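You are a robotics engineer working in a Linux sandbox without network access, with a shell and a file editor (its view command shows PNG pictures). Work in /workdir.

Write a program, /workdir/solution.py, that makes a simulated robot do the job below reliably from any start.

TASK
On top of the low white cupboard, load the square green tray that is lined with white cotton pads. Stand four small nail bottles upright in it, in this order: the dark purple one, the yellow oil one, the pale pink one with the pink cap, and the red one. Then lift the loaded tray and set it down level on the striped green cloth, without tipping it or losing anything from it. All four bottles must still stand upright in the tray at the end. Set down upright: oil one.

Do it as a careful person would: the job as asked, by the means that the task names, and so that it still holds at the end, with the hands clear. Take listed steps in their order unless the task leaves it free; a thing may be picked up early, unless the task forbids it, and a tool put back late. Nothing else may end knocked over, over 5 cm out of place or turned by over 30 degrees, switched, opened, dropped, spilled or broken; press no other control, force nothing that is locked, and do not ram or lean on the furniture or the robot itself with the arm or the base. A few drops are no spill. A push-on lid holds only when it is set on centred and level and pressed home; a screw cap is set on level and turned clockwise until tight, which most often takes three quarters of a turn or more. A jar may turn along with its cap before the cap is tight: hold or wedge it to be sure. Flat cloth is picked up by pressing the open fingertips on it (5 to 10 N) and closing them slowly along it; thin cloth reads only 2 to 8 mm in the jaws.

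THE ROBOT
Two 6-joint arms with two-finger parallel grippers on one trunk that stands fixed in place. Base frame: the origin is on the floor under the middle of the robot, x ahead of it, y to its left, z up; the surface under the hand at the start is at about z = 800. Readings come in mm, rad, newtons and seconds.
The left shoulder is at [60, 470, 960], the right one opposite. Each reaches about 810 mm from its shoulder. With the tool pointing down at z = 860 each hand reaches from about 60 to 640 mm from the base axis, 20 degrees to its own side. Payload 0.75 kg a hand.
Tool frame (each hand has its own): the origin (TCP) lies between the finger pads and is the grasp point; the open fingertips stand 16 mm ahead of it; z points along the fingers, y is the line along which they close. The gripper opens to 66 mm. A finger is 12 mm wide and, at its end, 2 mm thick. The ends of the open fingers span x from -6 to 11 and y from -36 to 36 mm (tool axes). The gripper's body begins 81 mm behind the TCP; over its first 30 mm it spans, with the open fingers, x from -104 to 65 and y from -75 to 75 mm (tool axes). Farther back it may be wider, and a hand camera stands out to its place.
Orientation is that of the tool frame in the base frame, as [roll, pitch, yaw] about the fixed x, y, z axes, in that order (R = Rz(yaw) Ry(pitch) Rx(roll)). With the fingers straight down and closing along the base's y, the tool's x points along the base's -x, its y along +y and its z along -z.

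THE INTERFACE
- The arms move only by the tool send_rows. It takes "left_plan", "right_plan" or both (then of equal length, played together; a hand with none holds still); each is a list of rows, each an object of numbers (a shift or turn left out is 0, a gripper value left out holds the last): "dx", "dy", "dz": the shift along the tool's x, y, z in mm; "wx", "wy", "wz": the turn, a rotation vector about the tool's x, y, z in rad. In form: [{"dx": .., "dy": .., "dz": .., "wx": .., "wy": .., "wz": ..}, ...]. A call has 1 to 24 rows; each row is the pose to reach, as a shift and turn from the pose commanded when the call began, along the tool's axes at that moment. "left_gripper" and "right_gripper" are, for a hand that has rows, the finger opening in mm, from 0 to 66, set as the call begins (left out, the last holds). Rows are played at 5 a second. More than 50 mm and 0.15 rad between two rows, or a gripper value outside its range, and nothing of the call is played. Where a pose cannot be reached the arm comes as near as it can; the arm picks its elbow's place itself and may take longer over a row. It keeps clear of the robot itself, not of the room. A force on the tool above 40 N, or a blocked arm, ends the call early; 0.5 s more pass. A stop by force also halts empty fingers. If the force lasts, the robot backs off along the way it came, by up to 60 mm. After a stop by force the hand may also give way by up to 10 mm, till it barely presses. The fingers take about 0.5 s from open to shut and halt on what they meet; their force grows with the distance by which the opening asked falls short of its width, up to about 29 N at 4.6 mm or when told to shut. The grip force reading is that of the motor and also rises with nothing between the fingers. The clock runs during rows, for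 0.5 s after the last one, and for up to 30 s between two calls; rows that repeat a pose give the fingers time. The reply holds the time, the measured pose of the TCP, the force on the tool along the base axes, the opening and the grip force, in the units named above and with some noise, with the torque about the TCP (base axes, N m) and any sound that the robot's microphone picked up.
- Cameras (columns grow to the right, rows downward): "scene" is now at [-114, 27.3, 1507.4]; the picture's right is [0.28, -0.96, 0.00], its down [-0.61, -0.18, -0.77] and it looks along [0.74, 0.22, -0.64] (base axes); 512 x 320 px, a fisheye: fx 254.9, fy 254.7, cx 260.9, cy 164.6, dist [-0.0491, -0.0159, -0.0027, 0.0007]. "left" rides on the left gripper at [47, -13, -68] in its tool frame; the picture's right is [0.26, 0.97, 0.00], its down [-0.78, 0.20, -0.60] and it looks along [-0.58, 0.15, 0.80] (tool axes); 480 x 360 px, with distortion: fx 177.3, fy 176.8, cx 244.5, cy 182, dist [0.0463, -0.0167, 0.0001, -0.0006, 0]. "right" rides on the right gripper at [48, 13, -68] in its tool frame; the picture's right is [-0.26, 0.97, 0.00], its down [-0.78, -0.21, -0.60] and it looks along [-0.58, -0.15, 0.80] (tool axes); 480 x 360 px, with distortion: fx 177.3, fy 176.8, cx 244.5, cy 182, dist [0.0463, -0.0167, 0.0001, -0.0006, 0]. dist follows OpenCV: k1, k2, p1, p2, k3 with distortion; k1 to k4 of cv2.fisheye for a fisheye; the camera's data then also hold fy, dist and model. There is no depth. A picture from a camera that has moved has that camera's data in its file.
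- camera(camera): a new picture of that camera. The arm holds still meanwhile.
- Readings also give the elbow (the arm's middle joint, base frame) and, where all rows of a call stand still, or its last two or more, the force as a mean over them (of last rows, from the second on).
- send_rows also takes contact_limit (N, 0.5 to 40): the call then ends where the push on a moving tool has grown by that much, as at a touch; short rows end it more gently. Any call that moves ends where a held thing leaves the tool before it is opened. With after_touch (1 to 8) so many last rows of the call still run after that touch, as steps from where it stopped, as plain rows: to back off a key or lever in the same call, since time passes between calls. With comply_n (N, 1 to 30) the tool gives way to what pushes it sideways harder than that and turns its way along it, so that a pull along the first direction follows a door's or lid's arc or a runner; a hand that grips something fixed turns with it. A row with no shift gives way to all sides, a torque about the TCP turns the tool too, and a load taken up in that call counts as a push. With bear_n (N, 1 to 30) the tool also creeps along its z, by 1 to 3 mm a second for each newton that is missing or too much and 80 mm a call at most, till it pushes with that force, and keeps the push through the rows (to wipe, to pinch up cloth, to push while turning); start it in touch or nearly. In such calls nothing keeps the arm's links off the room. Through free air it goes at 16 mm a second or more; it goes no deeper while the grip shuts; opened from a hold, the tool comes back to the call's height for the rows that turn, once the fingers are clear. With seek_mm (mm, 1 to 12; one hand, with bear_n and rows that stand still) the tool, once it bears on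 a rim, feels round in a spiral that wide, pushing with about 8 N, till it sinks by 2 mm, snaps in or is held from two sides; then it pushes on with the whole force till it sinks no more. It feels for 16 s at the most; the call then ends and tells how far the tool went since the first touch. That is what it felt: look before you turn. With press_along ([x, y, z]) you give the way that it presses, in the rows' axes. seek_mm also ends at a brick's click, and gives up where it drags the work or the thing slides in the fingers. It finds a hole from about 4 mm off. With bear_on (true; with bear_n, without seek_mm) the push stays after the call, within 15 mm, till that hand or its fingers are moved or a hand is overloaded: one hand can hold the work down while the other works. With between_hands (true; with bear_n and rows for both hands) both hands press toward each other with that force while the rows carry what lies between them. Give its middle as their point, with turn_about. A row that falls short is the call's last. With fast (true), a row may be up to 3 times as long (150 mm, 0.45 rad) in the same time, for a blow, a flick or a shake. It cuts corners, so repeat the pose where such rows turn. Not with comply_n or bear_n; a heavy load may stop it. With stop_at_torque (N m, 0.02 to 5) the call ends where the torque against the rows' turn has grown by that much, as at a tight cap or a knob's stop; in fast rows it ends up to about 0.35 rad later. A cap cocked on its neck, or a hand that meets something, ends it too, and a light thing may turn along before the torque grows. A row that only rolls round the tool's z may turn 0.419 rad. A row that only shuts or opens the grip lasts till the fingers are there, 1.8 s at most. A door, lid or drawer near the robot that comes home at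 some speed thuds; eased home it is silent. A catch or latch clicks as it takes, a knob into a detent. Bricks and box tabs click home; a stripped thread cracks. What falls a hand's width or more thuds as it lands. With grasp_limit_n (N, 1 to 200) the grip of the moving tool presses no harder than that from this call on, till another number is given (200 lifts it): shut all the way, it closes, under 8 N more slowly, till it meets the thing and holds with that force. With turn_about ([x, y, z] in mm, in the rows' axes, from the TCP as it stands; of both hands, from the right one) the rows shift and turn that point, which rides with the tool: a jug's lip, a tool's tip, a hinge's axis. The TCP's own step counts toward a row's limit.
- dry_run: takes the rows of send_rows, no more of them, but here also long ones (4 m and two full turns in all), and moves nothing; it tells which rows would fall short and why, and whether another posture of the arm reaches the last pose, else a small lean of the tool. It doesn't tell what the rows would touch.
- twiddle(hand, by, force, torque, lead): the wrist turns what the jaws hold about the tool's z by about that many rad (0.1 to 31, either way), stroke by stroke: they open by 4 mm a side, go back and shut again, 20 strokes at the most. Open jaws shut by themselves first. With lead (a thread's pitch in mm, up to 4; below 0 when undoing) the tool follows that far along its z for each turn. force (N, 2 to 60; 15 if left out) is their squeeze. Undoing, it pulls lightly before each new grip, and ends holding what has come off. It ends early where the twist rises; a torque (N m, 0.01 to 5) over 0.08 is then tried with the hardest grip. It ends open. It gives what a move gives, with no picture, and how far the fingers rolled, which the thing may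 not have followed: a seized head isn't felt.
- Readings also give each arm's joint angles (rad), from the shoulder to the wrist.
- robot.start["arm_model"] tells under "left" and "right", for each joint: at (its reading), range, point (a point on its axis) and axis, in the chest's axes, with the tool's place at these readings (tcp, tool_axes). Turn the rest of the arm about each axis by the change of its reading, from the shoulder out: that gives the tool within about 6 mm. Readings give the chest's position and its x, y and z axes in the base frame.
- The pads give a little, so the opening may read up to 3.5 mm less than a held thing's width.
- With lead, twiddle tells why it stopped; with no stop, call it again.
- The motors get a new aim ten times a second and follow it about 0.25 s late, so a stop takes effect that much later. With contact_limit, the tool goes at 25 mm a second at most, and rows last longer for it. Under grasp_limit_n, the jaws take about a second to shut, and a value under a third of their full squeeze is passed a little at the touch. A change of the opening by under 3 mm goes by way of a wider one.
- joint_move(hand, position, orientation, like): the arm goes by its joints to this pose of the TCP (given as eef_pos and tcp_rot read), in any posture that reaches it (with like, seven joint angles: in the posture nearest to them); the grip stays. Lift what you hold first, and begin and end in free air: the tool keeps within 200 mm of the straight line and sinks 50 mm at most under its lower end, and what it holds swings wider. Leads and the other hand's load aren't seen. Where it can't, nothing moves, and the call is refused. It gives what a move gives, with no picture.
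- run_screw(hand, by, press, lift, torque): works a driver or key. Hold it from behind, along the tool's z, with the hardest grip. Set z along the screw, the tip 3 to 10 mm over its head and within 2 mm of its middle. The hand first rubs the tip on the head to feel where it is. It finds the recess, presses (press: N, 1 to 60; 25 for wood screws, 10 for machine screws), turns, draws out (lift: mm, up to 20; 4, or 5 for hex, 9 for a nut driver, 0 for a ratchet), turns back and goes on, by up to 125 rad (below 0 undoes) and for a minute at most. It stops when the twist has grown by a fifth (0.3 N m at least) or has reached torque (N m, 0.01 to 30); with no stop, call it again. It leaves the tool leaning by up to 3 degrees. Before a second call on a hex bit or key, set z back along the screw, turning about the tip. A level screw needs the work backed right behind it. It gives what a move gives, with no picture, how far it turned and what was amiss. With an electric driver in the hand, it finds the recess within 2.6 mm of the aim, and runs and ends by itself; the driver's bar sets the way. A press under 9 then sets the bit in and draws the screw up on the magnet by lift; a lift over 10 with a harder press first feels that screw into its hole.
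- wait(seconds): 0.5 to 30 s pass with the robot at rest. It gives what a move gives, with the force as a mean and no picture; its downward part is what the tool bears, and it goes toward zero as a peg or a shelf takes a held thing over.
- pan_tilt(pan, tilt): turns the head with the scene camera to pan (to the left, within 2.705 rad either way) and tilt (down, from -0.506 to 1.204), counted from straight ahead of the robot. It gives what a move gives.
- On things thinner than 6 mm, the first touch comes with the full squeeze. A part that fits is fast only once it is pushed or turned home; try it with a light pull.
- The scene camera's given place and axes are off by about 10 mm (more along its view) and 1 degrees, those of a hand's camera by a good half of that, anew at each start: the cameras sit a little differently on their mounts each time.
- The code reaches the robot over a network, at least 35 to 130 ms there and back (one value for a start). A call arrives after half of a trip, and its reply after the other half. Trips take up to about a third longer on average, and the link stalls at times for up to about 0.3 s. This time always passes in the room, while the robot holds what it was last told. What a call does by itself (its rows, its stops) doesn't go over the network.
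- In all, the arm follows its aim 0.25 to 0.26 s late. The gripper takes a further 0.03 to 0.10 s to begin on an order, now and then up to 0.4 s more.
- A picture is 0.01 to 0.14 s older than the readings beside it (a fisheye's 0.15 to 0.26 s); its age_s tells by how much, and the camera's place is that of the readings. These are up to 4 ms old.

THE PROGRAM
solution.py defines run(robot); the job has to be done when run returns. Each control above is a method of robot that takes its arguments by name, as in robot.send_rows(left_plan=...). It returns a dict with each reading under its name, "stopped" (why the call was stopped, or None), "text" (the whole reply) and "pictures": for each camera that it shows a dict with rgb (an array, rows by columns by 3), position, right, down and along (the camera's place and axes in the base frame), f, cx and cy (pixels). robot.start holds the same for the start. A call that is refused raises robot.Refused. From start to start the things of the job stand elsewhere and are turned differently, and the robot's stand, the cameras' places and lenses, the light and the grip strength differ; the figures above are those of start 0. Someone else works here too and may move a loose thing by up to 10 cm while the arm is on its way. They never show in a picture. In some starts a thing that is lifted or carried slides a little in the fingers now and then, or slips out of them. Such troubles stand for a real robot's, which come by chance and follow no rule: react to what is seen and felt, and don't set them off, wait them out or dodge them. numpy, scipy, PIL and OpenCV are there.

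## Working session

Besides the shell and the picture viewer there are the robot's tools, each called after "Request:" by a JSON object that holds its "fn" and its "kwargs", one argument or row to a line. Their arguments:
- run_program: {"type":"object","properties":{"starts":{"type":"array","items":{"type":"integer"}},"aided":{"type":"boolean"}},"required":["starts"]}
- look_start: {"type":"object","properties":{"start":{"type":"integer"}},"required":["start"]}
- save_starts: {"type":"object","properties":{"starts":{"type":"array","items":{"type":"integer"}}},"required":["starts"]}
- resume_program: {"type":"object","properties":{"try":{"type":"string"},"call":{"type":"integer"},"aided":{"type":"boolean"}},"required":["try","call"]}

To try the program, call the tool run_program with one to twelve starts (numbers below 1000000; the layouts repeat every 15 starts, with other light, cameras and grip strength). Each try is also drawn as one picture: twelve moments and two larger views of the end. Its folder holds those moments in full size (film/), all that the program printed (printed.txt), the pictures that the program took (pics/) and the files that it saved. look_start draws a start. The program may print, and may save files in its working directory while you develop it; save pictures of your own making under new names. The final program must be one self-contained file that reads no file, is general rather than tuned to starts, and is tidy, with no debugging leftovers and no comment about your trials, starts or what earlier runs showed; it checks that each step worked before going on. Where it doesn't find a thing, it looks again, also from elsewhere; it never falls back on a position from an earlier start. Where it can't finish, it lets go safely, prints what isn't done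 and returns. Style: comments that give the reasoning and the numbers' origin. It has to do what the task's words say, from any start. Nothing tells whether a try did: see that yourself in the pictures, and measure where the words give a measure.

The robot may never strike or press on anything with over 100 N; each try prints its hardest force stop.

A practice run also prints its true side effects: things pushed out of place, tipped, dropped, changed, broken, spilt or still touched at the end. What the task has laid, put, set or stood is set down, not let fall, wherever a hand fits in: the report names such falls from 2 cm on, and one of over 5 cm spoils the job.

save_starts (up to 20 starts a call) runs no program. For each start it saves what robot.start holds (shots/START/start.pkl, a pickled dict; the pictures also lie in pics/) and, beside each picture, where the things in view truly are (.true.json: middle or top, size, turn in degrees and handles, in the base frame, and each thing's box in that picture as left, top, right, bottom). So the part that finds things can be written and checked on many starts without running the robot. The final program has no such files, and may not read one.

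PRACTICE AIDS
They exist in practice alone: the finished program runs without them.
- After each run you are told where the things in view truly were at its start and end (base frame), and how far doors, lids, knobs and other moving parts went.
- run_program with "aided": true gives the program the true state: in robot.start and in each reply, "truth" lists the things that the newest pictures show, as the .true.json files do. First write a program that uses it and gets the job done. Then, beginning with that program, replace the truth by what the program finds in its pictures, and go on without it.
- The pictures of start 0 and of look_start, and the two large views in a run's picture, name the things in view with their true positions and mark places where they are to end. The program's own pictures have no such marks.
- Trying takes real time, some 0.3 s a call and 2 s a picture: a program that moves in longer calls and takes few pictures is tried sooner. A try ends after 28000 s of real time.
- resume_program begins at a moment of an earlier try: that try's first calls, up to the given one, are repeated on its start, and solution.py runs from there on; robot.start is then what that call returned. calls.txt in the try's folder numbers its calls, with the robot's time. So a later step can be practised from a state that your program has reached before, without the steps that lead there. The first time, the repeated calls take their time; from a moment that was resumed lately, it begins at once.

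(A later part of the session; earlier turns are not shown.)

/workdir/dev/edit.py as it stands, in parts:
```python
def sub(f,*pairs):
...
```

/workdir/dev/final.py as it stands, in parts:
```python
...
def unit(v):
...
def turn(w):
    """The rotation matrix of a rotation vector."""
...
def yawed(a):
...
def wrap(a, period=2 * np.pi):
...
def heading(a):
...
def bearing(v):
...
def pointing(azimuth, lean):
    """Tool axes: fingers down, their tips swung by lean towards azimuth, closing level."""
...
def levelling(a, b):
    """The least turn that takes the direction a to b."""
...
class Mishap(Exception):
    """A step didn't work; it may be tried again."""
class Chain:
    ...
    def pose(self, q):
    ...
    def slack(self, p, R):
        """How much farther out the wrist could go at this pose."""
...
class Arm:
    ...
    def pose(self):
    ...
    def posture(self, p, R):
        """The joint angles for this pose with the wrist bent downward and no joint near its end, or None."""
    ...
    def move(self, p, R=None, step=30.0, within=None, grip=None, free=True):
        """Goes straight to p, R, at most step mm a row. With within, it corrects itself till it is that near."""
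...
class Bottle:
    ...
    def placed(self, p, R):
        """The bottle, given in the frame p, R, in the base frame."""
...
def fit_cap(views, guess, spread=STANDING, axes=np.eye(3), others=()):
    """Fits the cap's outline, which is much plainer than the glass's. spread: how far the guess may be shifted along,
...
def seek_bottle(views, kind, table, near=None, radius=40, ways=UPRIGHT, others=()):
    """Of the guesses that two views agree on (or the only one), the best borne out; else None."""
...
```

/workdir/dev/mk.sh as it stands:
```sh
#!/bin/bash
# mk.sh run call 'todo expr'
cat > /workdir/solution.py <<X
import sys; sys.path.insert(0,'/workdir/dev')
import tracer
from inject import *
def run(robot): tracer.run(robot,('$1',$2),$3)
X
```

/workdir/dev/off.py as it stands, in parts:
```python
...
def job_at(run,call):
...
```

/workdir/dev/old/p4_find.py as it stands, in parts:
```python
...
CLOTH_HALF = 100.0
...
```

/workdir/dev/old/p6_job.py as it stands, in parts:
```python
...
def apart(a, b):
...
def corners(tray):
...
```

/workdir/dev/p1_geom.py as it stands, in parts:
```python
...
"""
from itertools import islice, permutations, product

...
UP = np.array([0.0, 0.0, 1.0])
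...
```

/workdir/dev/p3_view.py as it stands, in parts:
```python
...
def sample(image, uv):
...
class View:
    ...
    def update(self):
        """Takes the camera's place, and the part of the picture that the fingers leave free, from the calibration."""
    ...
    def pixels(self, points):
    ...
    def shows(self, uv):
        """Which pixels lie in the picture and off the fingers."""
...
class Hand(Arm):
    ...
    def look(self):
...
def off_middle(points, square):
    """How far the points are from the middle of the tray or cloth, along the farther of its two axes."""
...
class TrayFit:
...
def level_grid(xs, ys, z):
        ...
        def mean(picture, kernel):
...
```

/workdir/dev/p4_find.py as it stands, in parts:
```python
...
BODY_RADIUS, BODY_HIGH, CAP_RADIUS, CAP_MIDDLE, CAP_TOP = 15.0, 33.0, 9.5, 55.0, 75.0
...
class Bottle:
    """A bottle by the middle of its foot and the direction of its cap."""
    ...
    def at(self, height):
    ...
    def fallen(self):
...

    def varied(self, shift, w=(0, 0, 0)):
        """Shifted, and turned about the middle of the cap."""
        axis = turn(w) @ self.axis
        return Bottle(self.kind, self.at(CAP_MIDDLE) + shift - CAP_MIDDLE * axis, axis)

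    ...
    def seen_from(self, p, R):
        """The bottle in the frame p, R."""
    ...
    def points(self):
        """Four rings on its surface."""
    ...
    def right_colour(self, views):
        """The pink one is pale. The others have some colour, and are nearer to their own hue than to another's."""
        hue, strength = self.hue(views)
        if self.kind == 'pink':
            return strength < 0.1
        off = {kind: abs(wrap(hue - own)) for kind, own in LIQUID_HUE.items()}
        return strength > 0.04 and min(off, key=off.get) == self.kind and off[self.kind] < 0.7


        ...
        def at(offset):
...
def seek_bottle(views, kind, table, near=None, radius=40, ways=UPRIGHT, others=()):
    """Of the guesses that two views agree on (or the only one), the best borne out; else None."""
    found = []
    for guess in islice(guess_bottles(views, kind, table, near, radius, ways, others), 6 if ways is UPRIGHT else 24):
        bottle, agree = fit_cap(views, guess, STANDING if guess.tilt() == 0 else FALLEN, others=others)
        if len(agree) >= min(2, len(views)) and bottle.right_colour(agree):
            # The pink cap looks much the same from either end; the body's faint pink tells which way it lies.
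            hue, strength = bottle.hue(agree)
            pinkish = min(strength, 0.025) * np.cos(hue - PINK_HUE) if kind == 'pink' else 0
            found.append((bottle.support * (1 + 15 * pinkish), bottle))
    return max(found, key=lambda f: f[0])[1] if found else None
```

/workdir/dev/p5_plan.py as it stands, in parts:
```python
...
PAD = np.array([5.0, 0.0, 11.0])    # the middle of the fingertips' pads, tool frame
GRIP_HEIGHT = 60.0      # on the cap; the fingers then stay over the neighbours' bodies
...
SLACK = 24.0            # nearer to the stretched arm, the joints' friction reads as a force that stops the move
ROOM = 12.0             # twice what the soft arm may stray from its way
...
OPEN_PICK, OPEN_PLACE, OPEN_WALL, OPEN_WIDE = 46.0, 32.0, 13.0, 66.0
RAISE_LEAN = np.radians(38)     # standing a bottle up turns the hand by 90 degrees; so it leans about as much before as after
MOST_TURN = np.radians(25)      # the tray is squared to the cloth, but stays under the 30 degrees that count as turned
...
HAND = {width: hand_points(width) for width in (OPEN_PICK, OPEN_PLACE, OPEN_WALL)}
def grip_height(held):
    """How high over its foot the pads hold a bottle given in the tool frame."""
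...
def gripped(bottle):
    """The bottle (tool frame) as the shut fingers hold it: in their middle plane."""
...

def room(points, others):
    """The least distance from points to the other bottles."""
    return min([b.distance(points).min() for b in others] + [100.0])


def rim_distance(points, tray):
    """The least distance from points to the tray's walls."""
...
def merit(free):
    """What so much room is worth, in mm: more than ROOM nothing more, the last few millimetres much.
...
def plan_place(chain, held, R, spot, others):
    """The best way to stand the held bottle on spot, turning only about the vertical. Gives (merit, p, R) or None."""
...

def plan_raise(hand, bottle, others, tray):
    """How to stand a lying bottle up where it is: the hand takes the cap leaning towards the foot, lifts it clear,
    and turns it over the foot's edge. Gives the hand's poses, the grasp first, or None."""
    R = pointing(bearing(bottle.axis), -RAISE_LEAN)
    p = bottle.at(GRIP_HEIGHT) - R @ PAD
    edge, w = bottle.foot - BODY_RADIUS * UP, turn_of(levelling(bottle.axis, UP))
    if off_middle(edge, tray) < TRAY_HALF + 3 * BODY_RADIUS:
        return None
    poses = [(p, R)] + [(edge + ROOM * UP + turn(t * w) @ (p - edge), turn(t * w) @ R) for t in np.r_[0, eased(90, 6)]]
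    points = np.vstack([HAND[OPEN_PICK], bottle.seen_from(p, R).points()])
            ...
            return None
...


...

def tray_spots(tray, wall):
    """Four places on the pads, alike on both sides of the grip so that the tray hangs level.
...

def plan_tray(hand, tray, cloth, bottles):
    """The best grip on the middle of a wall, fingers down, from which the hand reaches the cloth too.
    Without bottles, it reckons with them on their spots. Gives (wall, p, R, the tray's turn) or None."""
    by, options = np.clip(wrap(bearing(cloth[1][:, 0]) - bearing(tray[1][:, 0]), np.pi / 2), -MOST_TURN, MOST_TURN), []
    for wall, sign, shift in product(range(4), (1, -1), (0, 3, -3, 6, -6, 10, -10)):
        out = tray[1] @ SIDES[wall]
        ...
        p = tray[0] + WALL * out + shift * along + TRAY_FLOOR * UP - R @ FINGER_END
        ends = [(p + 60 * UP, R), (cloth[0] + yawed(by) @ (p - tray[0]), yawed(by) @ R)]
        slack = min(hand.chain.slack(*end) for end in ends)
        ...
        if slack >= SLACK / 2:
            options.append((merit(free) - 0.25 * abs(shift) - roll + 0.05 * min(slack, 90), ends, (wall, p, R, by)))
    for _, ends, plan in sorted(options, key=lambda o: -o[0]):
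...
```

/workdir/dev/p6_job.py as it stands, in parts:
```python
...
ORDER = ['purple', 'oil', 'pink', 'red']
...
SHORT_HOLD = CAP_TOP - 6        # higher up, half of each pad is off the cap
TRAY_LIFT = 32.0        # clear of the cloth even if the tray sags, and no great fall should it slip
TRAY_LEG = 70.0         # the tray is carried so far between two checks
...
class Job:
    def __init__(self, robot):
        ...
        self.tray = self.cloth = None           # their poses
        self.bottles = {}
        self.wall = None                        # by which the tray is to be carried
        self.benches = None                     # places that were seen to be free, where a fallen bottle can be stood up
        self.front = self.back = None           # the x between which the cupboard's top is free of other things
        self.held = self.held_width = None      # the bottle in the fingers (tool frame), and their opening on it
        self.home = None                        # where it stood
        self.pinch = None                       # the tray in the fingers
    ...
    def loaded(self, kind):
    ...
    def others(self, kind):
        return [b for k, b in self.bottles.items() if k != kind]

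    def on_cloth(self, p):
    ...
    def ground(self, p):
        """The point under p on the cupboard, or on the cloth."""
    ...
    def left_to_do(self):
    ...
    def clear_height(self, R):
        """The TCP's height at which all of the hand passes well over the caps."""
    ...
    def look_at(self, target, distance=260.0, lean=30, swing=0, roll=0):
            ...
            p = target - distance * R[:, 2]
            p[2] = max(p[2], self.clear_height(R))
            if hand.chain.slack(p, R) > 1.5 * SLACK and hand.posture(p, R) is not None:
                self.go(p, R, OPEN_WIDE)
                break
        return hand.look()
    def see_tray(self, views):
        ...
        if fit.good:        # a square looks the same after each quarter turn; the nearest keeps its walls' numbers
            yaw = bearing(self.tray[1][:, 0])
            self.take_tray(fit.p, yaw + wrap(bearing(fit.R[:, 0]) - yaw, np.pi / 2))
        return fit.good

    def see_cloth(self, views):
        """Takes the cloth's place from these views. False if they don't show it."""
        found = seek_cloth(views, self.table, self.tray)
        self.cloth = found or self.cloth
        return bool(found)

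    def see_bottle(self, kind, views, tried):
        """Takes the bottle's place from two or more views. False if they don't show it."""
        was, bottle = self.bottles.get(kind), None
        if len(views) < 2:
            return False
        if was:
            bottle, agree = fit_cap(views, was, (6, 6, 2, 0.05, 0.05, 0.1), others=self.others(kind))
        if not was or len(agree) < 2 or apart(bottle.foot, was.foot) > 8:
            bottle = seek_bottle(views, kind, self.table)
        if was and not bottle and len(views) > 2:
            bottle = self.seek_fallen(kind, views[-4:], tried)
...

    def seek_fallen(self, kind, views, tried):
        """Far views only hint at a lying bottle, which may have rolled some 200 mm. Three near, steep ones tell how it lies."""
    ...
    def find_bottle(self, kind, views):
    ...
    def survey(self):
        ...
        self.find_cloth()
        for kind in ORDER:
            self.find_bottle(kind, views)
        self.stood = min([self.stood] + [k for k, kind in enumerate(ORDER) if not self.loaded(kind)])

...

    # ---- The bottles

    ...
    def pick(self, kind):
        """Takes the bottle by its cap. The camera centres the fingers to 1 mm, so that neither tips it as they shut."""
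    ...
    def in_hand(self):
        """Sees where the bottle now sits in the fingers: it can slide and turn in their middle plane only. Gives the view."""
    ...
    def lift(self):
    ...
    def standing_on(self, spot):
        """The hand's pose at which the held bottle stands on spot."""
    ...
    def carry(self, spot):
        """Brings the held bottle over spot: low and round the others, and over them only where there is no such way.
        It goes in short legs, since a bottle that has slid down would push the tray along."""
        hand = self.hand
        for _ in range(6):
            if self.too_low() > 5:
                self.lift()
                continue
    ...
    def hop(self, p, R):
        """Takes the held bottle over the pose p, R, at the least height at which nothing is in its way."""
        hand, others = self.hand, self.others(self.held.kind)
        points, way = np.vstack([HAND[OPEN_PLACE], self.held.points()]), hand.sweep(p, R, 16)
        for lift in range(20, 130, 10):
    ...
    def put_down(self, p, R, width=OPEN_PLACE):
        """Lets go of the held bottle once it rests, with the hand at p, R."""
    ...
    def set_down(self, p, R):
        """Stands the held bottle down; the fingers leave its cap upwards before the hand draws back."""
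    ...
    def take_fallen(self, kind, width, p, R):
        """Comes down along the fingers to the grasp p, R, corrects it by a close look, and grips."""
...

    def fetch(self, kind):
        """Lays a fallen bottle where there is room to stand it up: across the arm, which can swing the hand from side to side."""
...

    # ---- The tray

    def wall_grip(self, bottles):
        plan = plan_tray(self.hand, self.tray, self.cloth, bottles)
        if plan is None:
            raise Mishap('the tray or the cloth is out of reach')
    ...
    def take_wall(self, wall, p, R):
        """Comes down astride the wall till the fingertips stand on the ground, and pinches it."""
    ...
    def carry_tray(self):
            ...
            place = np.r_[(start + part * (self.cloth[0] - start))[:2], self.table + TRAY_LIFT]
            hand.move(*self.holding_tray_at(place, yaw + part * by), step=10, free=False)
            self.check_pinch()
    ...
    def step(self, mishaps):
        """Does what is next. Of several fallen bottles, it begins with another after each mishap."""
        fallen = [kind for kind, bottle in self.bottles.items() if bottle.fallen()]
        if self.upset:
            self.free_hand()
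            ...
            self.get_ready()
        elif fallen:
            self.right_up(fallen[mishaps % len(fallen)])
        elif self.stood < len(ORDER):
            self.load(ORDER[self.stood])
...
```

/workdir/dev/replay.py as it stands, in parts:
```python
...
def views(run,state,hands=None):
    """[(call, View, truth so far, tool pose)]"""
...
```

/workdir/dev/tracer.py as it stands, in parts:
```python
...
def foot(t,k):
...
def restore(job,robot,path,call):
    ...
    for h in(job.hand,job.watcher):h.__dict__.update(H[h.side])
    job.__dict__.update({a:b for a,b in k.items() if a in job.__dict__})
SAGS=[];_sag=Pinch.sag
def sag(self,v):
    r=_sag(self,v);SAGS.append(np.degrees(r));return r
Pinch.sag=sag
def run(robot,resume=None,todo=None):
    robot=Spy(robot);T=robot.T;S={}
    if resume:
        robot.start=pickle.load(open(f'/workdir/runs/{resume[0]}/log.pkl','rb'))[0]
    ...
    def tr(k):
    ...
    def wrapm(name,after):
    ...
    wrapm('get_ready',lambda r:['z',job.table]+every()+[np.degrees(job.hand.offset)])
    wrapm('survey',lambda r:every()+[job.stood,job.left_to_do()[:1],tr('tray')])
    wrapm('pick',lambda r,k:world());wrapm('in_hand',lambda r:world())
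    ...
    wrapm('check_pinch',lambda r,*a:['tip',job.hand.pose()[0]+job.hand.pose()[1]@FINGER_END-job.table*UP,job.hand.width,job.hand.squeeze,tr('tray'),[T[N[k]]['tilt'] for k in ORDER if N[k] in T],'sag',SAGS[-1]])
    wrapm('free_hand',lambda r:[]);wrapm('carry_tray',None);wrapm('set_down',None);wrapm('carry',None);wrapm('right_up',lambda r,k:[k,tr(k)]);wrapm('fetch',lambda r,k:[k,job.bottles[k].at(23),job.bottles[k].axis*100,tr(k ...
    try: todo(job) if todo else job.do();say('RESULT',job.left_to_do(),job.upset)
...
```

```bash
cd /workdir/dev; mkdir -p v029; cp p?_*.py v029/; cat edit.py; cat > ed1.py <<'X'
from edit import sub
import re
s=open('p5_plan.py').read()
a=s.index('def plan_raise(');b=s.index('def tray_spots(')
s=s[:a]+'''def rights(held):
    """Whether a bottle held so (tool frame) can be stood up: it is held by the middle of its cap,
    and the hand will then lean by 56 degrees at most, with its camera underneath as always."""
    return held.axis[0] < 0 and held.axis[2] < -0.55 and abs(grip_height(held) - GRIP_HEIGHT) < 5


def fallen_grasps(chain, bottle, obstacles, tray, floor):
    """Ways to take a fallen bottle by its cap or its body, the best first, as (opening, p, R)."""
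    level, options = unit(bottle.axis * [1, 1, 0]), []
    pitches, rolls = np.radians(np.arange(-48, 49, 12)), np.radians(np.arange(-45, 46, 9))
    for sign, skew, pitch, roll in product((1, -1), (0, 0.4, -0.4), pitches, rolls):
        R = yawed(skew) @ turn(roll * level) @ pointing(bearing(sign * level), pitch)
        for height, width in ((GRIP_HEIGHT, OPEN_PLACE), (CAP_TOP - 7, OPEN_PLACE), (BODY_HIGH / 2, OPEN_PICK)):
            p = bottle.at(height) - R @ PAD
            if chain.slack(p + 60 * UP, R) < SLACK:
                continue
            rise = max(floor + 3 - (p + HAND[width] @ R.T)[:, 2].min(), 0)      # keeps the lower finger off the floor
            p[2] += rise
            cloud = np.vstack([p + (HAND[width] - [0, 0, k]) @ R.T for k in (0, 25)])
            free = min(room(cloud, obstacles), 3 * rim_distance(cloud, tray))       # grazing the tray does no harm
            if rise < 5 and free > 1:
                cost = 15 * abs(skew) + 5 * abs(roll) + 2 * abs(pitch) + rise + 0.1 * abs(height - GRIP_HEIGHT)
                options.append((merit(free) - cost + 8 * rights(bottle.seen_from(p, R)), width, p, R))
    return [option[1:] for option in sorted(options, key=lambda o: -o[0])]


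def plan_beds(hand, kind, places, obstacles, cloth):
    """Ways to lay a bottle down so that it can then be stood up, the best first: with its cap to the side or towards
    the arm, with room to spare should it roll, and on the cloth, where it hardly does."""
    beds = []
    for place, swing in product(places, np.radians([90, -90, 115, -115, 135, -135])):
        axis = heading(bearing(place - hand.chain.shoulder) + swing)
        bed = Bottle(kind, place + BODY_RADIUS * UP - BODY_HIGH / 2 * axis, axis)
        R = pointing(bearing(axis), -RAISE_LEAN)
        p = bed.at(GRIP_HEIGHT) - R @ PAD
        free = min(room(np.vstack([bed.points(), p + HAND[OPEN_PLACE] @ R.T]), obstacles), hand.chain.slack(p, R) - SLACK)
        if free > 2 * ROOM and can_lift(hand, p, R):
            soft = off_middle(place, cloth) < CLOTH_HALF
            beds.append((min(free, 50) + 15 * soft - 3 * abs(swing) - 0.05 * apart(place, places.mean(0)), bed))
    return [bed for _, bed in sorted(beds, key=lambda b: -b[0])]


def can_lift(hand, p, R):
    """Whether the hand easily takes this pose, and also one from which what it holds passes over the caps."""
    return hand.chain.slack(p, R) > SLACK and all(hand.posture(p + z * UP, R) is not None for z in (0, 90))


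def plan_rescue(hand, bottle, grasps, spots, beds, obstacles):
    """The first of the grasps from which a fallen bottle can be stood on one of spots, or else laid as one of beds.
    Gives (opening, the grasp, the pose at the end) or None."""
    def ends(held, R):
        if rights(held):
            yield from (plan[1:] for plan in (plan_place(hand.chain, held, R, spot, obstacles) for spot in spots) if plan)
        axis = R @ held.axis
        for bed in beds:
            turned = yawed(bearing(bed.axis) - bearing(axis)) @ levelling(axis, unit(axis * [1, 1, 0])) @ R
            yield bed.foot - turned @ held.foot, turned
    for width, p, R in grasps:
        if can_lift(hand, p, R):
            for there, turned in ends(gripped(bottle.seen_from(p, R)), R):
                if room(there + HAND[width] @ turned.T, obstacles) > ROOM and can_lift(hand, there, turned):
                    return width, (p, R), (there, turned)
    return None


'''+s[b:]
open('p5_plan.py','w').write(s)
sub('p5_plan.py',
('''RAISE_LEAN = np.radians(38)     # standing a bottle up turns the hand by 90 degrees; so it leans about as much before as after''',
 '''RAISE_LEAN = np.radians(36)     # standing a bottle up turns the hand by 90 degrees, so it has to lean the other way first'''),
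('''def room(points, others):
    """The least distance from points to the other bottles."""''',
'''class Block:
    """A square obstacle, by the pose of its underside's middle, half its side and its height."""

    def __init__(self, square, half, high):
        self.square, self.half, self.top = square, half, square[0][2] + high

    def distance(self, points):
        return np.maximum(off_middle(points, self.square) - self.half, points[..., 2] - self.top)


def room(points, others):
    """The least distance from points to the other bottles or blocks."""'''),
('''def plan_tray(hand, tray, cloth, bottles):
    """The best grip on the middle of a wall, fingers down, from which the hand reaches the cloth too.
    Without bottles, it reckons with them on their spots. Gives (wall, p, R, the tray's turn) or None."""
    by, options = np.clip(wrap(bearing(cloth[1][:, 0]) - bearing(tray[1][:, 0]), np.pi / 2), -MOST_TURN, MOST_TURN), []
''','''def plan_tray(hand, tray, goal, by, bottles):
    """The best grip on the middle of a wall, fingers down, with which the hand can bring the tray to goal and turn it so far.
    Without bottles, it reckons with them on their spots. Gives (wall, p, R) or None."""
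    options = []
'''),
('(cloth[0] + yawed(by) @ (p - tray[0]), yawed(by) @ R)','(goal + yawed(by) @ (p - tray[0]), yawed(by) @ R)'),
('ends, (wall, p, R, by)))','ends, (wall, p, R)))'),
)
sub('p4_find.py',
('''        """The pink one is pale. The others have some colour, and are nearer to their own hue than to another's."""
        hue, strength = self.hue(views)
        if self.kind == 'pink':
            return strength < 0.1
''','''        """The pink one is pale, cap and all. The others have some colour, and are nearer to their own hue than to another's."""
        hue, strength = self.hue(views)
        if self.kind == 'pink':
            caps = [(view, view.pixels(self.at(np.linspace(42, 68, 5)))) for view in views]
            black = np.concatenate([sample(view.black, uv)[view.shows(uv)] for view, uv in caps])
            return strength < 0.1 and (black < 0.6).sum() >= len(black) / 2
'''),
('''    def varied(self, shift''','''    def rests(self, table):
        """Whether it is neither sunk into the cupboard nor afloat: it may stand in the tray on the cloth, or lie on another."""
        return -6 < self.points()[:, 2].min() - table < (35 if self.fallen() else 15)

    def varied(self, shift'''),
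('if len(agree) >= min(2, len(views)) and bottle.right_colour(agree):','if len(agree) >= min(2, len(views)) and bottle.rests(table) and bottle.right_colour(agree):'),
)
X
python3 ed1.py; grep -n "MOST_TURN\|self.back\|self.front\|benches\|wall_grip" p6_job.py
```

```text
def sub(f,*pairs):
    s=open(f).read()
    for a,b in pairs:
        if isinstance(a,tuple):
            i=s.index(a[0]);j=s.index(a[1],i) if a[1] else len(s);s=s[:i]+b+s[j:]
        else:
            assert a in s,(f,a);s=s.replace(a,b)
    open(f,'w').write(s)
29:        self.benches = None                     # places that were seen to be free, where a fallen bottle can be stood up
30:        self.front = self.back = None           # the x between which the cupboard's top is free of other things
153:        cap = next((c for c in caps if c[0] > self.front and all(apart(c, t) > 25 for t in tried)), None)
255:        self.wall = self.wall_grip([])[0]
256:        self.benches = np.linspace(self.cloth[0], self.tray[0], 7)
257:        self.front = min(self.cloth[0][0] - CLOTH_HALF, self.tray[0][0] - TRAY_HALF) - 2 * BODY_RADIUS
258:        self.back = max(b.foot[0] for b in self.bottles.values()) + 3 * BODY_RADIUS
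463:        for bench, swing in product(self.benches, np.radians([90, -90, 65, -65, 115, -115])):
467:        grasps = fallen_grasps(hand.chain, bottle, others, self.tray, self.ground(bottle.foot)[2] + TRAY_FLOOR, self.back)
499:    def wall_grip(self, bottles):
559:        hand, (wall, p, R, by) = self.hand, self.wall_grip(list(self.bottles.values()))
```

```bash
cd /workdir/dev; cat > ed2.py <<'X'
from edit import sub
sub('p1_geom.py',('from itertools import','from contextlib import suppress\nfrom itertools import'))
sub('p6_job.py',
("TRAY_LIFT = 32.0        # clear of the cloth even if the tray sags, and no great fall should it slip",
 "TRAY_LIFT = 38.0        # well clear of the cloth even if the tray sags, and no great fall should it slip"),
(("        self.bottles = {}\n","        self.held = self.held_width"),
'''        self.bottles = {}
        self.lost = []                          # the bottles that are no longer where they were last seen
        self.wall = self.square = None          # by which wall the tray is to be carried, and at which yaw set down
        self.first = self.places = None         # where the bottles first stood, and a grid of places free of other things
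        self.front, self.clutter = None, []     # the x of the cupboard's edge, and blocks round the other things on it
'''),
('''        return [b for k, b in self.bottles.items() if k != kind]
''','''        return [b for k, b in self.bottles.items() if k != kind and k not in self.lost]

    def fallen(self):
        return [k for k, b in self.bottles.items() if b.fallen() and k not in self.lost]
'''),
('''            p[2] = max(p[2], self.clear_height(R))
''','''            p[2] = max(p[2], self.clear_height(R))
            while room(p + HAND[OPEN_PICK] @ R.T, self.clutter) < 2 * ROOM:
                p[2] += 5
'''),
(("    def see_bottle(self","    def seek_fallen("),
'''    def still_there(self, kind, views):
        """Whether two of the views show the bottle about where it was. If so, takes its place from them."""
        was = self.bottles[kind]
        bottle, agree = fit_cap(views, was, (6, 6, 2, 0.05, 0.05, 0.1), others=self.others(kind))
        there = len(agree) >= 2 and apart(bottle.foot, was.foot) < 8 and bottle.rests(self.table)
        if there:
            self.bottles[kind] = bottle
        return there

    def see_bottle(self, kind, views, tried):
        """Takes the bottle's place from two or more views. False if they don't show it."""
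        known = kind in self.bottles
        if len(views) < 2:
            return False
        if known and self.still_there(kind, views):
            return True
        bottle = seek_bottle(views, kind, self.table)
        if known and not bottle and len(views) > 2:
            bottle = self.seek_fallen(kind, views[-4:], tried)
        if bottle:
            self.bottles[kind] = bottle
        return bool(bottle)

'''),
('''        for kind in ORDER:
            self.find_bottle(kind, views)
        self.stood = min(''','''        self.lost = [kind for kind in ORDER if not self.still_there(kind, views)]
        for kind in list(self.lost):
            with suppress(Mishap):
                self.find_bottle(kind, views)
                self.lost.remove(kind)
        if self.lost and not self.fallen():     # fallen ones may hide it, and are dealt with first
            raise Mishap('the %s bottle is not to be seen' % self.lost[0])
        self.stood = min('''),
(("        self.wall = self.wall_grip([])[0]\n","    # ---- The bottles"),
'''        yaw = bearing(self.tray[1][:, 0])
        self.square = yaw + np.clip(wrap(bearing(self.cloth[1][:, 0]) - yaw, np.pi / 2), -MOST_TURN, MOST_TURN)
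        self.wall = self.wall_grip([])[0]
        self.mark_out()
        self.ready = True

    def mark_out(self):
        """Between the bottles, the tray and the middle of the cloth the cupboard's top is free. As the pictures show,
        other things stand close behind the bottles, up to 140 mm high, and a spray bottle of 280 mm farther to their left."""
        self.first = {kind: bottle.foot for kind, bottle in self.bottles.items()}
        feet = np.array(list(self.first.values()))
        hull = cv2.convexHull(np.float32([*feet, self.tray[0], *corners(self.cloth)])[:, :2].copy())
        grid = level_grid(MAP_X[::8], MAP_Y[::8], 0).reshape(-1, 3)
        self.places = [p for p in grid if cv2.pointPolygonTest(hull, tuple(p[:2]), True) > -5]
        self.front = min(self.cloth[0][0] - CLOTH_HALF, self.tray[0][0] - TRAY_HALF) - 2 * BODY_RADIUS
        (back, left), half = feet[:, :2].max(0) + [45, 130], 1000
        self.clutter = [Block((np.array([x, y, self.table]), np.eye(3)), half, high)
                        for x, y, high in ((back + half, 0, 140), (0, left + half, 280))]

'''),
("        hand, others = self.hand, self.others(self.held.kind)\n        points, way","        hand, others = self.hand, self.others(self.held.kind) + self.clutter\n        points, way"),
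(("    def fetch(self, kind)","    # ---- The tray"),
'''    def open_places(self):
        """The places at which a bottle is clear of the tray and of the cloth's edge."""
        return np.array([self.ground(p) for p in self.places
                         if off_middle(p, self.tray) > TRAY_HALF + 30 and abs(off_middle(p, self.cloth) - CLOTH_HALF) > 22])

    def spots_aside(self, kind):
        """The best places to stand a bottle out of the way: with room for the open fingers, and near where it first stood."""
        def worth(place):
            return min(room(place + BODY_RADIUS * UP, self.others(kind)), 70) - 0.1 * apart(place, self.first[kind])
        return sorted(self.open_places(), key=worth, reverse=True)[:8]

    def move_fallen(self, kind):
        """Stands a fallen bottle up or, if no grasp allows that, lays it down so that one will. False if it can't be got at."""
        hand, bottle, obstacles = self.hand, self.bottles[kind], self.others(kind) + self.clutter
        grasps = fallen_grasps(hand.chain, bottle, obstacles, self.tray, self.ground(bottle.foot)[2] + TRAY_FLOOR)
        obstacles.append(Block(self.tray, TRAY_HALF, TRAY_HIGH))
        beds = plan_beds(hand, kind, self.open_places(), obstacles, self.cloth)
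        plan = plan_rescue(hand, bottle, grasps[:150], self.spots_aside(kind), beds[:40], obstacles)
        if plan is None:
            return False
        width, grasp, (p, R) = plan
        end = bottle.seen_from(*grasp).placed(p, R)
        self.take_fallen(kind, width, *grasp)
        self.hop(p, R)
        if end.fallen():
            self.put_down(p, R, width)
            hand.move(p - 28 * R[:, 2], R, step=8)
            self.rise()
        else:
            self.in_hand()
            self.set_down(*self.standing_on(self.ground(end.foot)))
        self.find_bottle(kind, [self.watcher.look()])
        return True

    def make_way(self):
        """Takes the standing bottle that is nearest to the fallen ones out of their way, if it is within the fingers' span."""
        lying = [self.bottles[kind] for kind in self.fallen()]
        near = {k: room(b.points(), lying) for k, b in self.bottles.items() if not b.fallen() and k not in self.lost}
        if min(near.values(), default=100) > 50:
            raise Mishap('the fallen %s bottle cannot be got at' % lying[0].kind)
        kind = min(near, key=near.get)
        self.pick(kind)
        self.stood = min(self.stood, ORDER.index(kind))
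        self.lift()
        spot = self.spots_aside(kind)[0]
        self.carry(spot)
        self.in_hand()
        self.set_down(*self.standing_on(spot))
        raise Mishap('the %s bottle stood in the way of a fallen one' % kind)

    def right_up(self, turn_no):
        """Stands up one of the fallen bottles; with each turn_no it begins with another."""
        fallen = self.fallen()
        kind = next(filter(self.move_fallen, np.roll(fallen, -turn_no).tolist()), None)
        if kind is None:
            self.make_way()
        if self.bottles[kind].fallen():
            self.move_fallen(kind)
        if self.bottles[kind].fallen():
            raise Mishap('the %s bottle still lies' % kind)
        self.upset = len(fallen + self.lost) > 1        # those that lay beside it may have rolled

'''),
('''        plan = plan_tray(self.hand, self.tray, self.cloth, bottles)
''','''        plan = plan_tray(self.hand, self.tray, self.cloth[0], wrap(self.square - bearing(self.tray[1][:, 0])), bottles)
'''),
('''        hand, (wall, p, R, by) = self.hand, self.wall_grip(list(self.bottles.values()))
        self.take_wall(wall, p, R)
        hand.move(hand.pose()[0] + TRAY_LIFT * UP, step=5, free=False, within=4)
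''','''        hand = self.hand
        self.take_wall(*self.wall_grip(list(self.bottles.values())))
        hand.move(hand.pose()[0] + TRAY_LIFT * UP, step=5, free=False)
'''),
("yaw + part * by), step=10","yaw + part * wrap(self.square - yaw)), step=10"),
('''        """Does what is next. Of several fallen bottles, it begins with another after each mishap."""
        fallen = [kind for kind, bottle in self.bottles.items() if bottle.fallen()]
''','''        """Does what is next, after so many mishaps."""
'''),
('''        elif fallen:
            self.right_up(fallen[mishaps % len(fallen)])
''','''        elif self.fallen():
            self.right_up(mishaps)
'''),
)
sub('tracer.py',("wrapm('right_up',lambda r,k:[k,tr(k)]);wrapm('fetch',lambda r,k:[k,job.bottles[k].at(23),job.bottles[k].axis*100,tr(k)])","wrapm('right_up',None);wrapm('make_way',None);wrapm('move_fallen',lambda r,k:[k,r,job.bottles[k].at(23),job.bottles[k].axis*100,tr(k)])"),
("[job.stood,job.left_to_do()[:1],tr('tray')]","[job.stood,job.fallen(),job.lost,tr('tray')]"),
("    job.__dict__.update({a:b for a,b in k.items() if a in job.__dict__})\n","""    job.__dict__.update({a:b for a,b in k.items() if a in job.__dict__})
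    if job.ready and job.first is None:   # an older snapshot
        k0=pickle.loads(S[min(S)])[1];now=job.bottles,job.tray;job.bottles,job.tray=k0['bottles'],k0['tray']
        if job.bottles['purple'].foot[0]<job.cloth[0][0]+100 or job.loaded('purple'):
            job.bottles={k:Bottle(k,job.cloth[0]+d) for k,d in zip(ORDER,([118,162,0],[118,262,0],[73,352,0],[-37,362,0]))}
        yaw=bearing(job.tray[1][:,0]);job.square=yaw+np.clip(wrap(bearing(job.cloth[1][:,0])-yaw,np.pi/2),-MOST_TURN,MOST_TURN)
        job.mark_out();job.bottles,job.tray=now
"""))
X
python3 ed2.py; cat > an47.py <<'X'
from off import *
import time
run=sys.argv[1];j=job_at(run,int(sys.argv[2]));hand=j.hand
print(len(j.places),len(j.open_places()))
for kind in j.fallen():
    t=time.time()
    bottle, obstacles = j.bottles[kind], j.others(kind) + j.clutter
    grasps = fallen_grasps(hand.chain, bottle, obstacles, j.tray, j.ground(bottle.foot)[2] + TRAY_FLOOR)
    obstacles.append(Block(j.tray, TRAY_HALF, TRAY_HIGH))
    beds = plan_beds(hand, kind, j.open_places(), obstacles, j.cloth)
    plan = plan_rescue(hand, bottle, grasps[:150], j.spots_aside(kind), beds[:40], obstacles)
    print(kind,len(grasps),len(beds),'aside',j.spots_aside(kind)[0],'%.1fs'%(time.time()-t))
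    if plan:
        held=bottle.seen_from(*plan[1]);end=held.placed(*plan[2]);print('   w',plan[0],'z',plan[1][1][:,2],'h %.0f'%grip_height(held),'end',end.foot,end.axis,plan[2][1][:,2],np.degrees(hand.posture(*plan[1])),np.degrees(hand.posture(*plan[2])))
X
python3 an47.py 034_start10010 275;python3 an47.py 034_start10010 319
```

```text
122 56
purple 92 199 aside [534.  -96.  797.6] 1.2s
   w 46.0 z [ 0.37 -0.   -0.93] h 17 end [ 435.05 -175.76  817.51] [ 0.19 -0.98  0.  ] [-0.26 -0.24 -0.93] [ 53.55  53.68  51.07 -19.33  63.54   3.31] [ 36.7   47.23  62.99  -2.04  90.46 113.99]
oil 11 199 aside [534.  -96.  797.6] 1.2s
   w 32.0 z [ 0.1   0.74 -0.67] h 60 end [ 436.7 -241.6  817.6] [-0.6  0.8 -0. ] [-0.77  0.46 -0.44] [ 43.11  63.43  44.8   45.89  40.73 113.49] [ 19.37  57.4   65.92  45.51 103.72  41.51]
pink 153 199 aside [534.  -96.  797.6] 1.4s
   w 46.0 z [ 0.02  0.59 -0.81] h 16 end [ 434.75 -175.82  817.6 ] [ 0.2  -0.98  0.  ] [ 0.11 -0.54 -0.83] [ 46.89  37.47  89.41  45.5   32.9  104.18] [ 48.26  47.42  68.01 -26.41  86.78 -46.36]
red 148 199 aside [ 390.  -120.   797.6] 1.3s
   w 32.0 z [ 0.18  0.37 -0.91] h 60 end [ 434.75 -175.82  817.6 ] [ 0.2  -0.98  0.  ] [ 0.05 -0.27 -0.96] [ 53.78  54.75  49.23   5.43  52.45 166.95] [ 38.41  34.76  85.98 -15.31  67.36 -56.05]
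122 56
purple 619 199 aside [534.  -96.  797.6] 1.6s
   w 32.0 z [ 0.  0. -1.] h 60 end [ 434.75 -175.82  817.6 ] [ 0.2  -0.98 -0.  ] [ 0.01 -0.04 -1.  ] [35.46 40.08 75.34  0.05 64.58 82.61] [ 31.65  29.88  92.77  -2.23  58.07 111.45]
oil 38 159 aside [534.    0.  797.6] 0.9s
   w 46.0 z [ 0.17  0.58 -0.8 ] h 16 end [ 355.38 -179.38  817.71] [ 0.64 -0.77 -0.01] [ 0.59 -0.5  -0.63] [ 45.56  53.65  55.64  25.83  40.04 -28.16] [ 64.34  34.23 102.86 -52.7   70.61 147.62]
pink 158 159 aside [534.  -48.  797.6] 1.2s
   w 46.0 z [ 0.03  0.59 -0.81] h 16 end [ 354.9  -179.79  817.6 ] [ 0.67 -0.74  0.  ] [ 0.37 -0.41 -0.84] [ 47.16  37.3   89.87  45.49  32.02 105.04] [ 58.41  30.61 100.31 -35.75  64.34 -53.66]
red 178 159 aside [534.  -48.  797.6] 1.1s
   w 32.0 z [ 0.26  0.53 -0.81] h 60 end [ 354.9  -179.79  817.6 ] [ 0.67 -0.74  0.  ] [ 0.32 -0.35 -0.88] [ 53.36  48.84  64.13  11.32  32.   -17.97] [ 49.4   26.88 103.6  -33.51  58.16 117.29]
```

```bash
cd /workdir/dev; cat > an48.py <<'X'
from off import *
j=job_at('034_start10010',319);hand=j.hand;kind='purple'
bottle, obstacles = j.bottles[kind], j.others(kind) + j.clutter
grasps = fallen_grasps(hand.chain, bottle, obstacles, j.tray, j.ground(bottle.foot)[2] + TRAY_FLOOR)
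for i,(w,p,R) in enumerate(grasps):
    h=bottle.seen_from(p,R)
    if rights(h):print(i,w,R[:,2],h.axis,room(p+HAND[w]@R.T,obstacles),hand.chain.slack(p,R),hand.chain.slack(p+60*UP,R),can_lift(hand,p,R))
R=pointing(bearing(bottle.axis),-RAISE_LEAN);p=bottle.at(60)-R@PAD
print(hand.chain.slack(p,R),hand.chain.slack(p+60*UP,R),[room(p+HAND[32]@R.T,[o]) for o in obstacles],(p+HAND[32]@R.T)[:,2].min()-j.table)
X
python3 an48.py
```

```text
25 32.0 [-0.15  0.73 -0.66] [-0.69  0.38 -0.62] 22.71340626089284 137.9692552574993 135.643841052126 True
65 32.0 [-0.25  0.7  -0.67] [-0.64  0.39 -0.66] 14.252769502738374 116.53389408517302 114.21835823050134 True
81 32.0 [-0.06  0.77 -0.64] [-0.73  0.36 -0.58] 32.70249425785869 158.81747163455043 156.72346807333065 True
610 32.0 [-0.32  0.51 -0.8 ] [-0.73  0.39 -0.56] 9.114761220389028 90.29022973286294 84.7364537633108 True
66.31880391150821 60.877321890975736 [100.0, 100.0, 100.0, np.float64(-19.06997811402755), 100.0] 6.8659467707573185
```

```bash
cd /workdir/dev; python3 - <<'X'
from edit import sub
sub('p5_plan.py',
('''        free = min(room(np.vstack([bed.points(), p + HAND[OPEN_PLACE] @ R.T]), obstacles), hand.chain.slack(p, R) - SLACK)
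        if free > 2 * ROOM and can_lift(hand, p, R):
            soft = off_middle(place, cloth) < CLOTH_HALF
            beds.append((min(free, 50) + 15 * soft - 3 * abs(swing) - 0.05 * apart(place, places.mean(0)), bed))
''','''        points = np.vstack([bed.points(), p + HAND[OPEN_PLACE] @ R.T])
        free = min(room(points, obstacles), hand.chain.slack(p + 60 * UP, R) - SLACK)
        if free > 2 * ROOM and can_lift(hand, p, R):
            beds.append((min(free, 50) - 3 * abs(swing) - 0.1 * off_middle(place, cloth), bed))
'''),
("and on the cloth, where it hardly does.","and best on the cloth, where it hardly does."))
X
python3 an47.py 034_start10010 275; ./mk.sh 033_start10010 152 'after_stop()'
```

```text
122 56
purple 92 199 aside [534.  -96.  797.6] 1.0s
   w 46.0 z [ 0.37 -0.   -0.93] h 17 end [ 427.84 -248.99  817.51] [-0.84  0.54  0.  ] [ 0.    0.36 -0.93] [ 53.55  53.68  51.07 -19.33  63.54   3.31] [  24.34   20.75  111.89   28.75   41.88 -146.12]
oil 11 199 aside [534.  -96.  797.6] 1.0s
   w 32.0 z [ 0.1   0.74 -0.67] h 60 end [ 412.31 -265.57  817.6 ] [-0.59  0.81 -0.  ] [-0.76  0.48 -0.44] [ 43.11  63.43  44.8   45.89  40.73 113.49] [17.54 51.85 77.89 43.89 99.69 36.34]
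pink 153 199 aside [534.  -96.  797.6] 1.1s
   w 46.0 z [ 0.02  0.59 -0.81] h 16 end [ 428.   -248.73  817.6 ] [-0.85  0.53  0.  ] [-0.47  0.29 -0.83] [ 46.89  37.47  89.41  45.5   32.9  104.18] [19.98 39.13 84.2  26.34 80.16 41.85]
red 148 199 aside [ 390.  -120.   797.6] 1.1s
   w 32.0 z [ 0.18  0.37 -0.91] h 60 end [ 428.   -248.73  817.6 ] [-0.85  0.53  0.  ] [-0.23  0.14 -0.96] [ 53.78  54.75  49.23   5.43  52.45 166.95] [30.75 27.35 99.5  16.06 61.54 53.94]
```

Request:
{"fn": "resume_program", "kwargs": {
  "try": "029_start10010",
  "call": 152,
  "aided": true
}}

```text
start 10010: the program ran to its end; ended at 1904 s after 651 calls; force stops 0; side effects: plum polish tipped; picture: runs/035_start10010/film.png
truly, at the start (base frame, mm): plum polish bottle middle [545.0, -90.0, 823.0], turned -90.0 degrees; pad tray top [431.0, -25.0, 804.0], turned -107.0 degrees; cuticle oil bottle middle [545.0, 10.0, 823.0], turned -90.0 degrees; pink gel bottle middle [500.0, 100.0, 823.0], turned -90.0 degrees; red polish bottle middle [390.0, 110.0, 823.0], turned -90.0 degrees; cotton pad tray middle [431.0, -25.0, 806.0], turned -107.0 degrees; small terry cloth middle [427.0, -252.0, 803.0], its own corners [[328.0, -148.0, 803.0], [322.0, -346.0, 803.0], [521.0, -352.0, 803.0], [527.0, -155.0, 803.0]], 100% lying open; red polish brush middle [390.0, 110.0, 841.0], turned -90.0 degrees; spray bottle trigger middle [363.0, 310.0, 1025.0], turned to -0.0 degrees (shut 0.0, open 20.0); pink gel brush middle [500.0, 100.0, 841.0], turned -90.0 degrees; cotton pad middle [414.0, 8.0, 802.0], its own corners [[399.0, 43.0, 802.0], [383.0, -4.0, 802.0], [428.0, -27.0, 802.0], [444.0, 20.0, 802.0]], 100% lying open; cotton pad middle [397.0, -50.0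, 802.0], its own corners [[380.0, -15.0, 802.0], [367.0, -63.0, 802.0], [413.0, -84.0, 802.0], [427.0, -35.0, 802.0]], 100% lying open; spray bottle middle [400.0, 310.0, 935.0], turned 0.0 degrees; cotton pad middle [455.0, -66.0, 802.0], its own corners [[435.0, -34.0, 802.0], [426.0, -83.0, 802.0], [475.0, -99.0, 802.0], [483.0, -49.0, 802.0]], 100% lying open; plum polish brush middle [545.0, -90.0, 841.0], turned -90.0 degrees; cuticle oil brush middle [545.0, 10.0, 841.0], turned -90.0 degrees
truly, at the end (base frame, mm): plum polish bottle middle [414.0, -234.0, 818.0], turned 64.0 degrees; pad tray top [436.0, -20.0, 804.0], turned -106.0 degrees; cuticle oil bottle middle [520.0, 71.0, 823.0], turned -78.0 degrees; pink gel bottle middle [534.0, -11.0, 823.0], turned 172.0 degrees; red polish bottle middle [397.0, 98.0, 823.0], turned -101.0 degrees; cotton pad tray middle [436.0, -20.0, 806.0], turned -106.0 degrees; small terry cloth middle [427.0, -252.0, 803.0], its own corners [[328.0, -148.0, 803.0], [322.0, -345.0, 803.0], [519.0, -352.0, 803.0], [527.0, -156.0, 803.0]], 100% lying open; plum polish brush middle [400.0, -224.0, 817.0], turned 64.0 degrees; spray bottle middle [400.0, 310.0, 935.0], turned 0.0 degrees; red polish brush middle [397.0, 98.0, 841.0], turned -101.0 degrees; cotton pad middle [457.0, -64.0, 802.0], its own corners [[436.0, -32.0, 802.0], [429.0, -82.0, 802.0], [478.0, -96.0, 802.0], [484.0, -46.0, 802.0]], 100% lying open; cotton pad middle [400.0, -48.0, 802.0], its own corners [[381.0, -15.0, 802.0], [371.0, -65.0, 802.0], [419.0, -80.0, 802.0], [429.0, -32.0, 802.0]], 100% lying open; pink gel brush middle [534.0, -11.0, 841.0], turned 172.0 degrees; cotton pad middle [413.0, 2.0, 803.0], its own corners [[395.0, 35.0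, 802.0], [384.0, -13.0, 802.0], [432.0, -32.0, 802.0], [442.0, 18.0, 802.0]], 100% lying open; cotton pad middle [476.0, -5.0, 802.0], its own corners [[457.0, 28.0, 802.0], [447.0, -21.0, 802.0], [495.0, -38.0, 802.0], [505.0, 11.0, 802.0]], 100% lying open; cuticle oil brush middle [520.0, 71.0, 841.0], turned -78.0 degrees
truly, parts that move: spray bottle trigger turns from 0 (shut) to 20 (open) degrees: -0 at the start, -0 to -0 on the way, -0 at the end; body lotion pump bottle pump slides from 0 (shut) to 13 (open) mm: -0 at the start, -0 to -0 on the way, -0 at the end
A step failed: the purple bottle still lies.
A step failed: the oil bottle still lies.
A step failed: the red bottle still lies.
A step failed: the purple bottle still lies.
A step failed: the oil bottle still lies.
A step failed: the purple bottle still lies.
A step failed: the purple bottle still lies.
Not done: the purple bottle is not stood in the tray; the oil bottle is not stood in the tray; the pink bottle is not stood in the tray; the red bottle is not stood in the tray; the loaded tray is not set down on the cloth.
```

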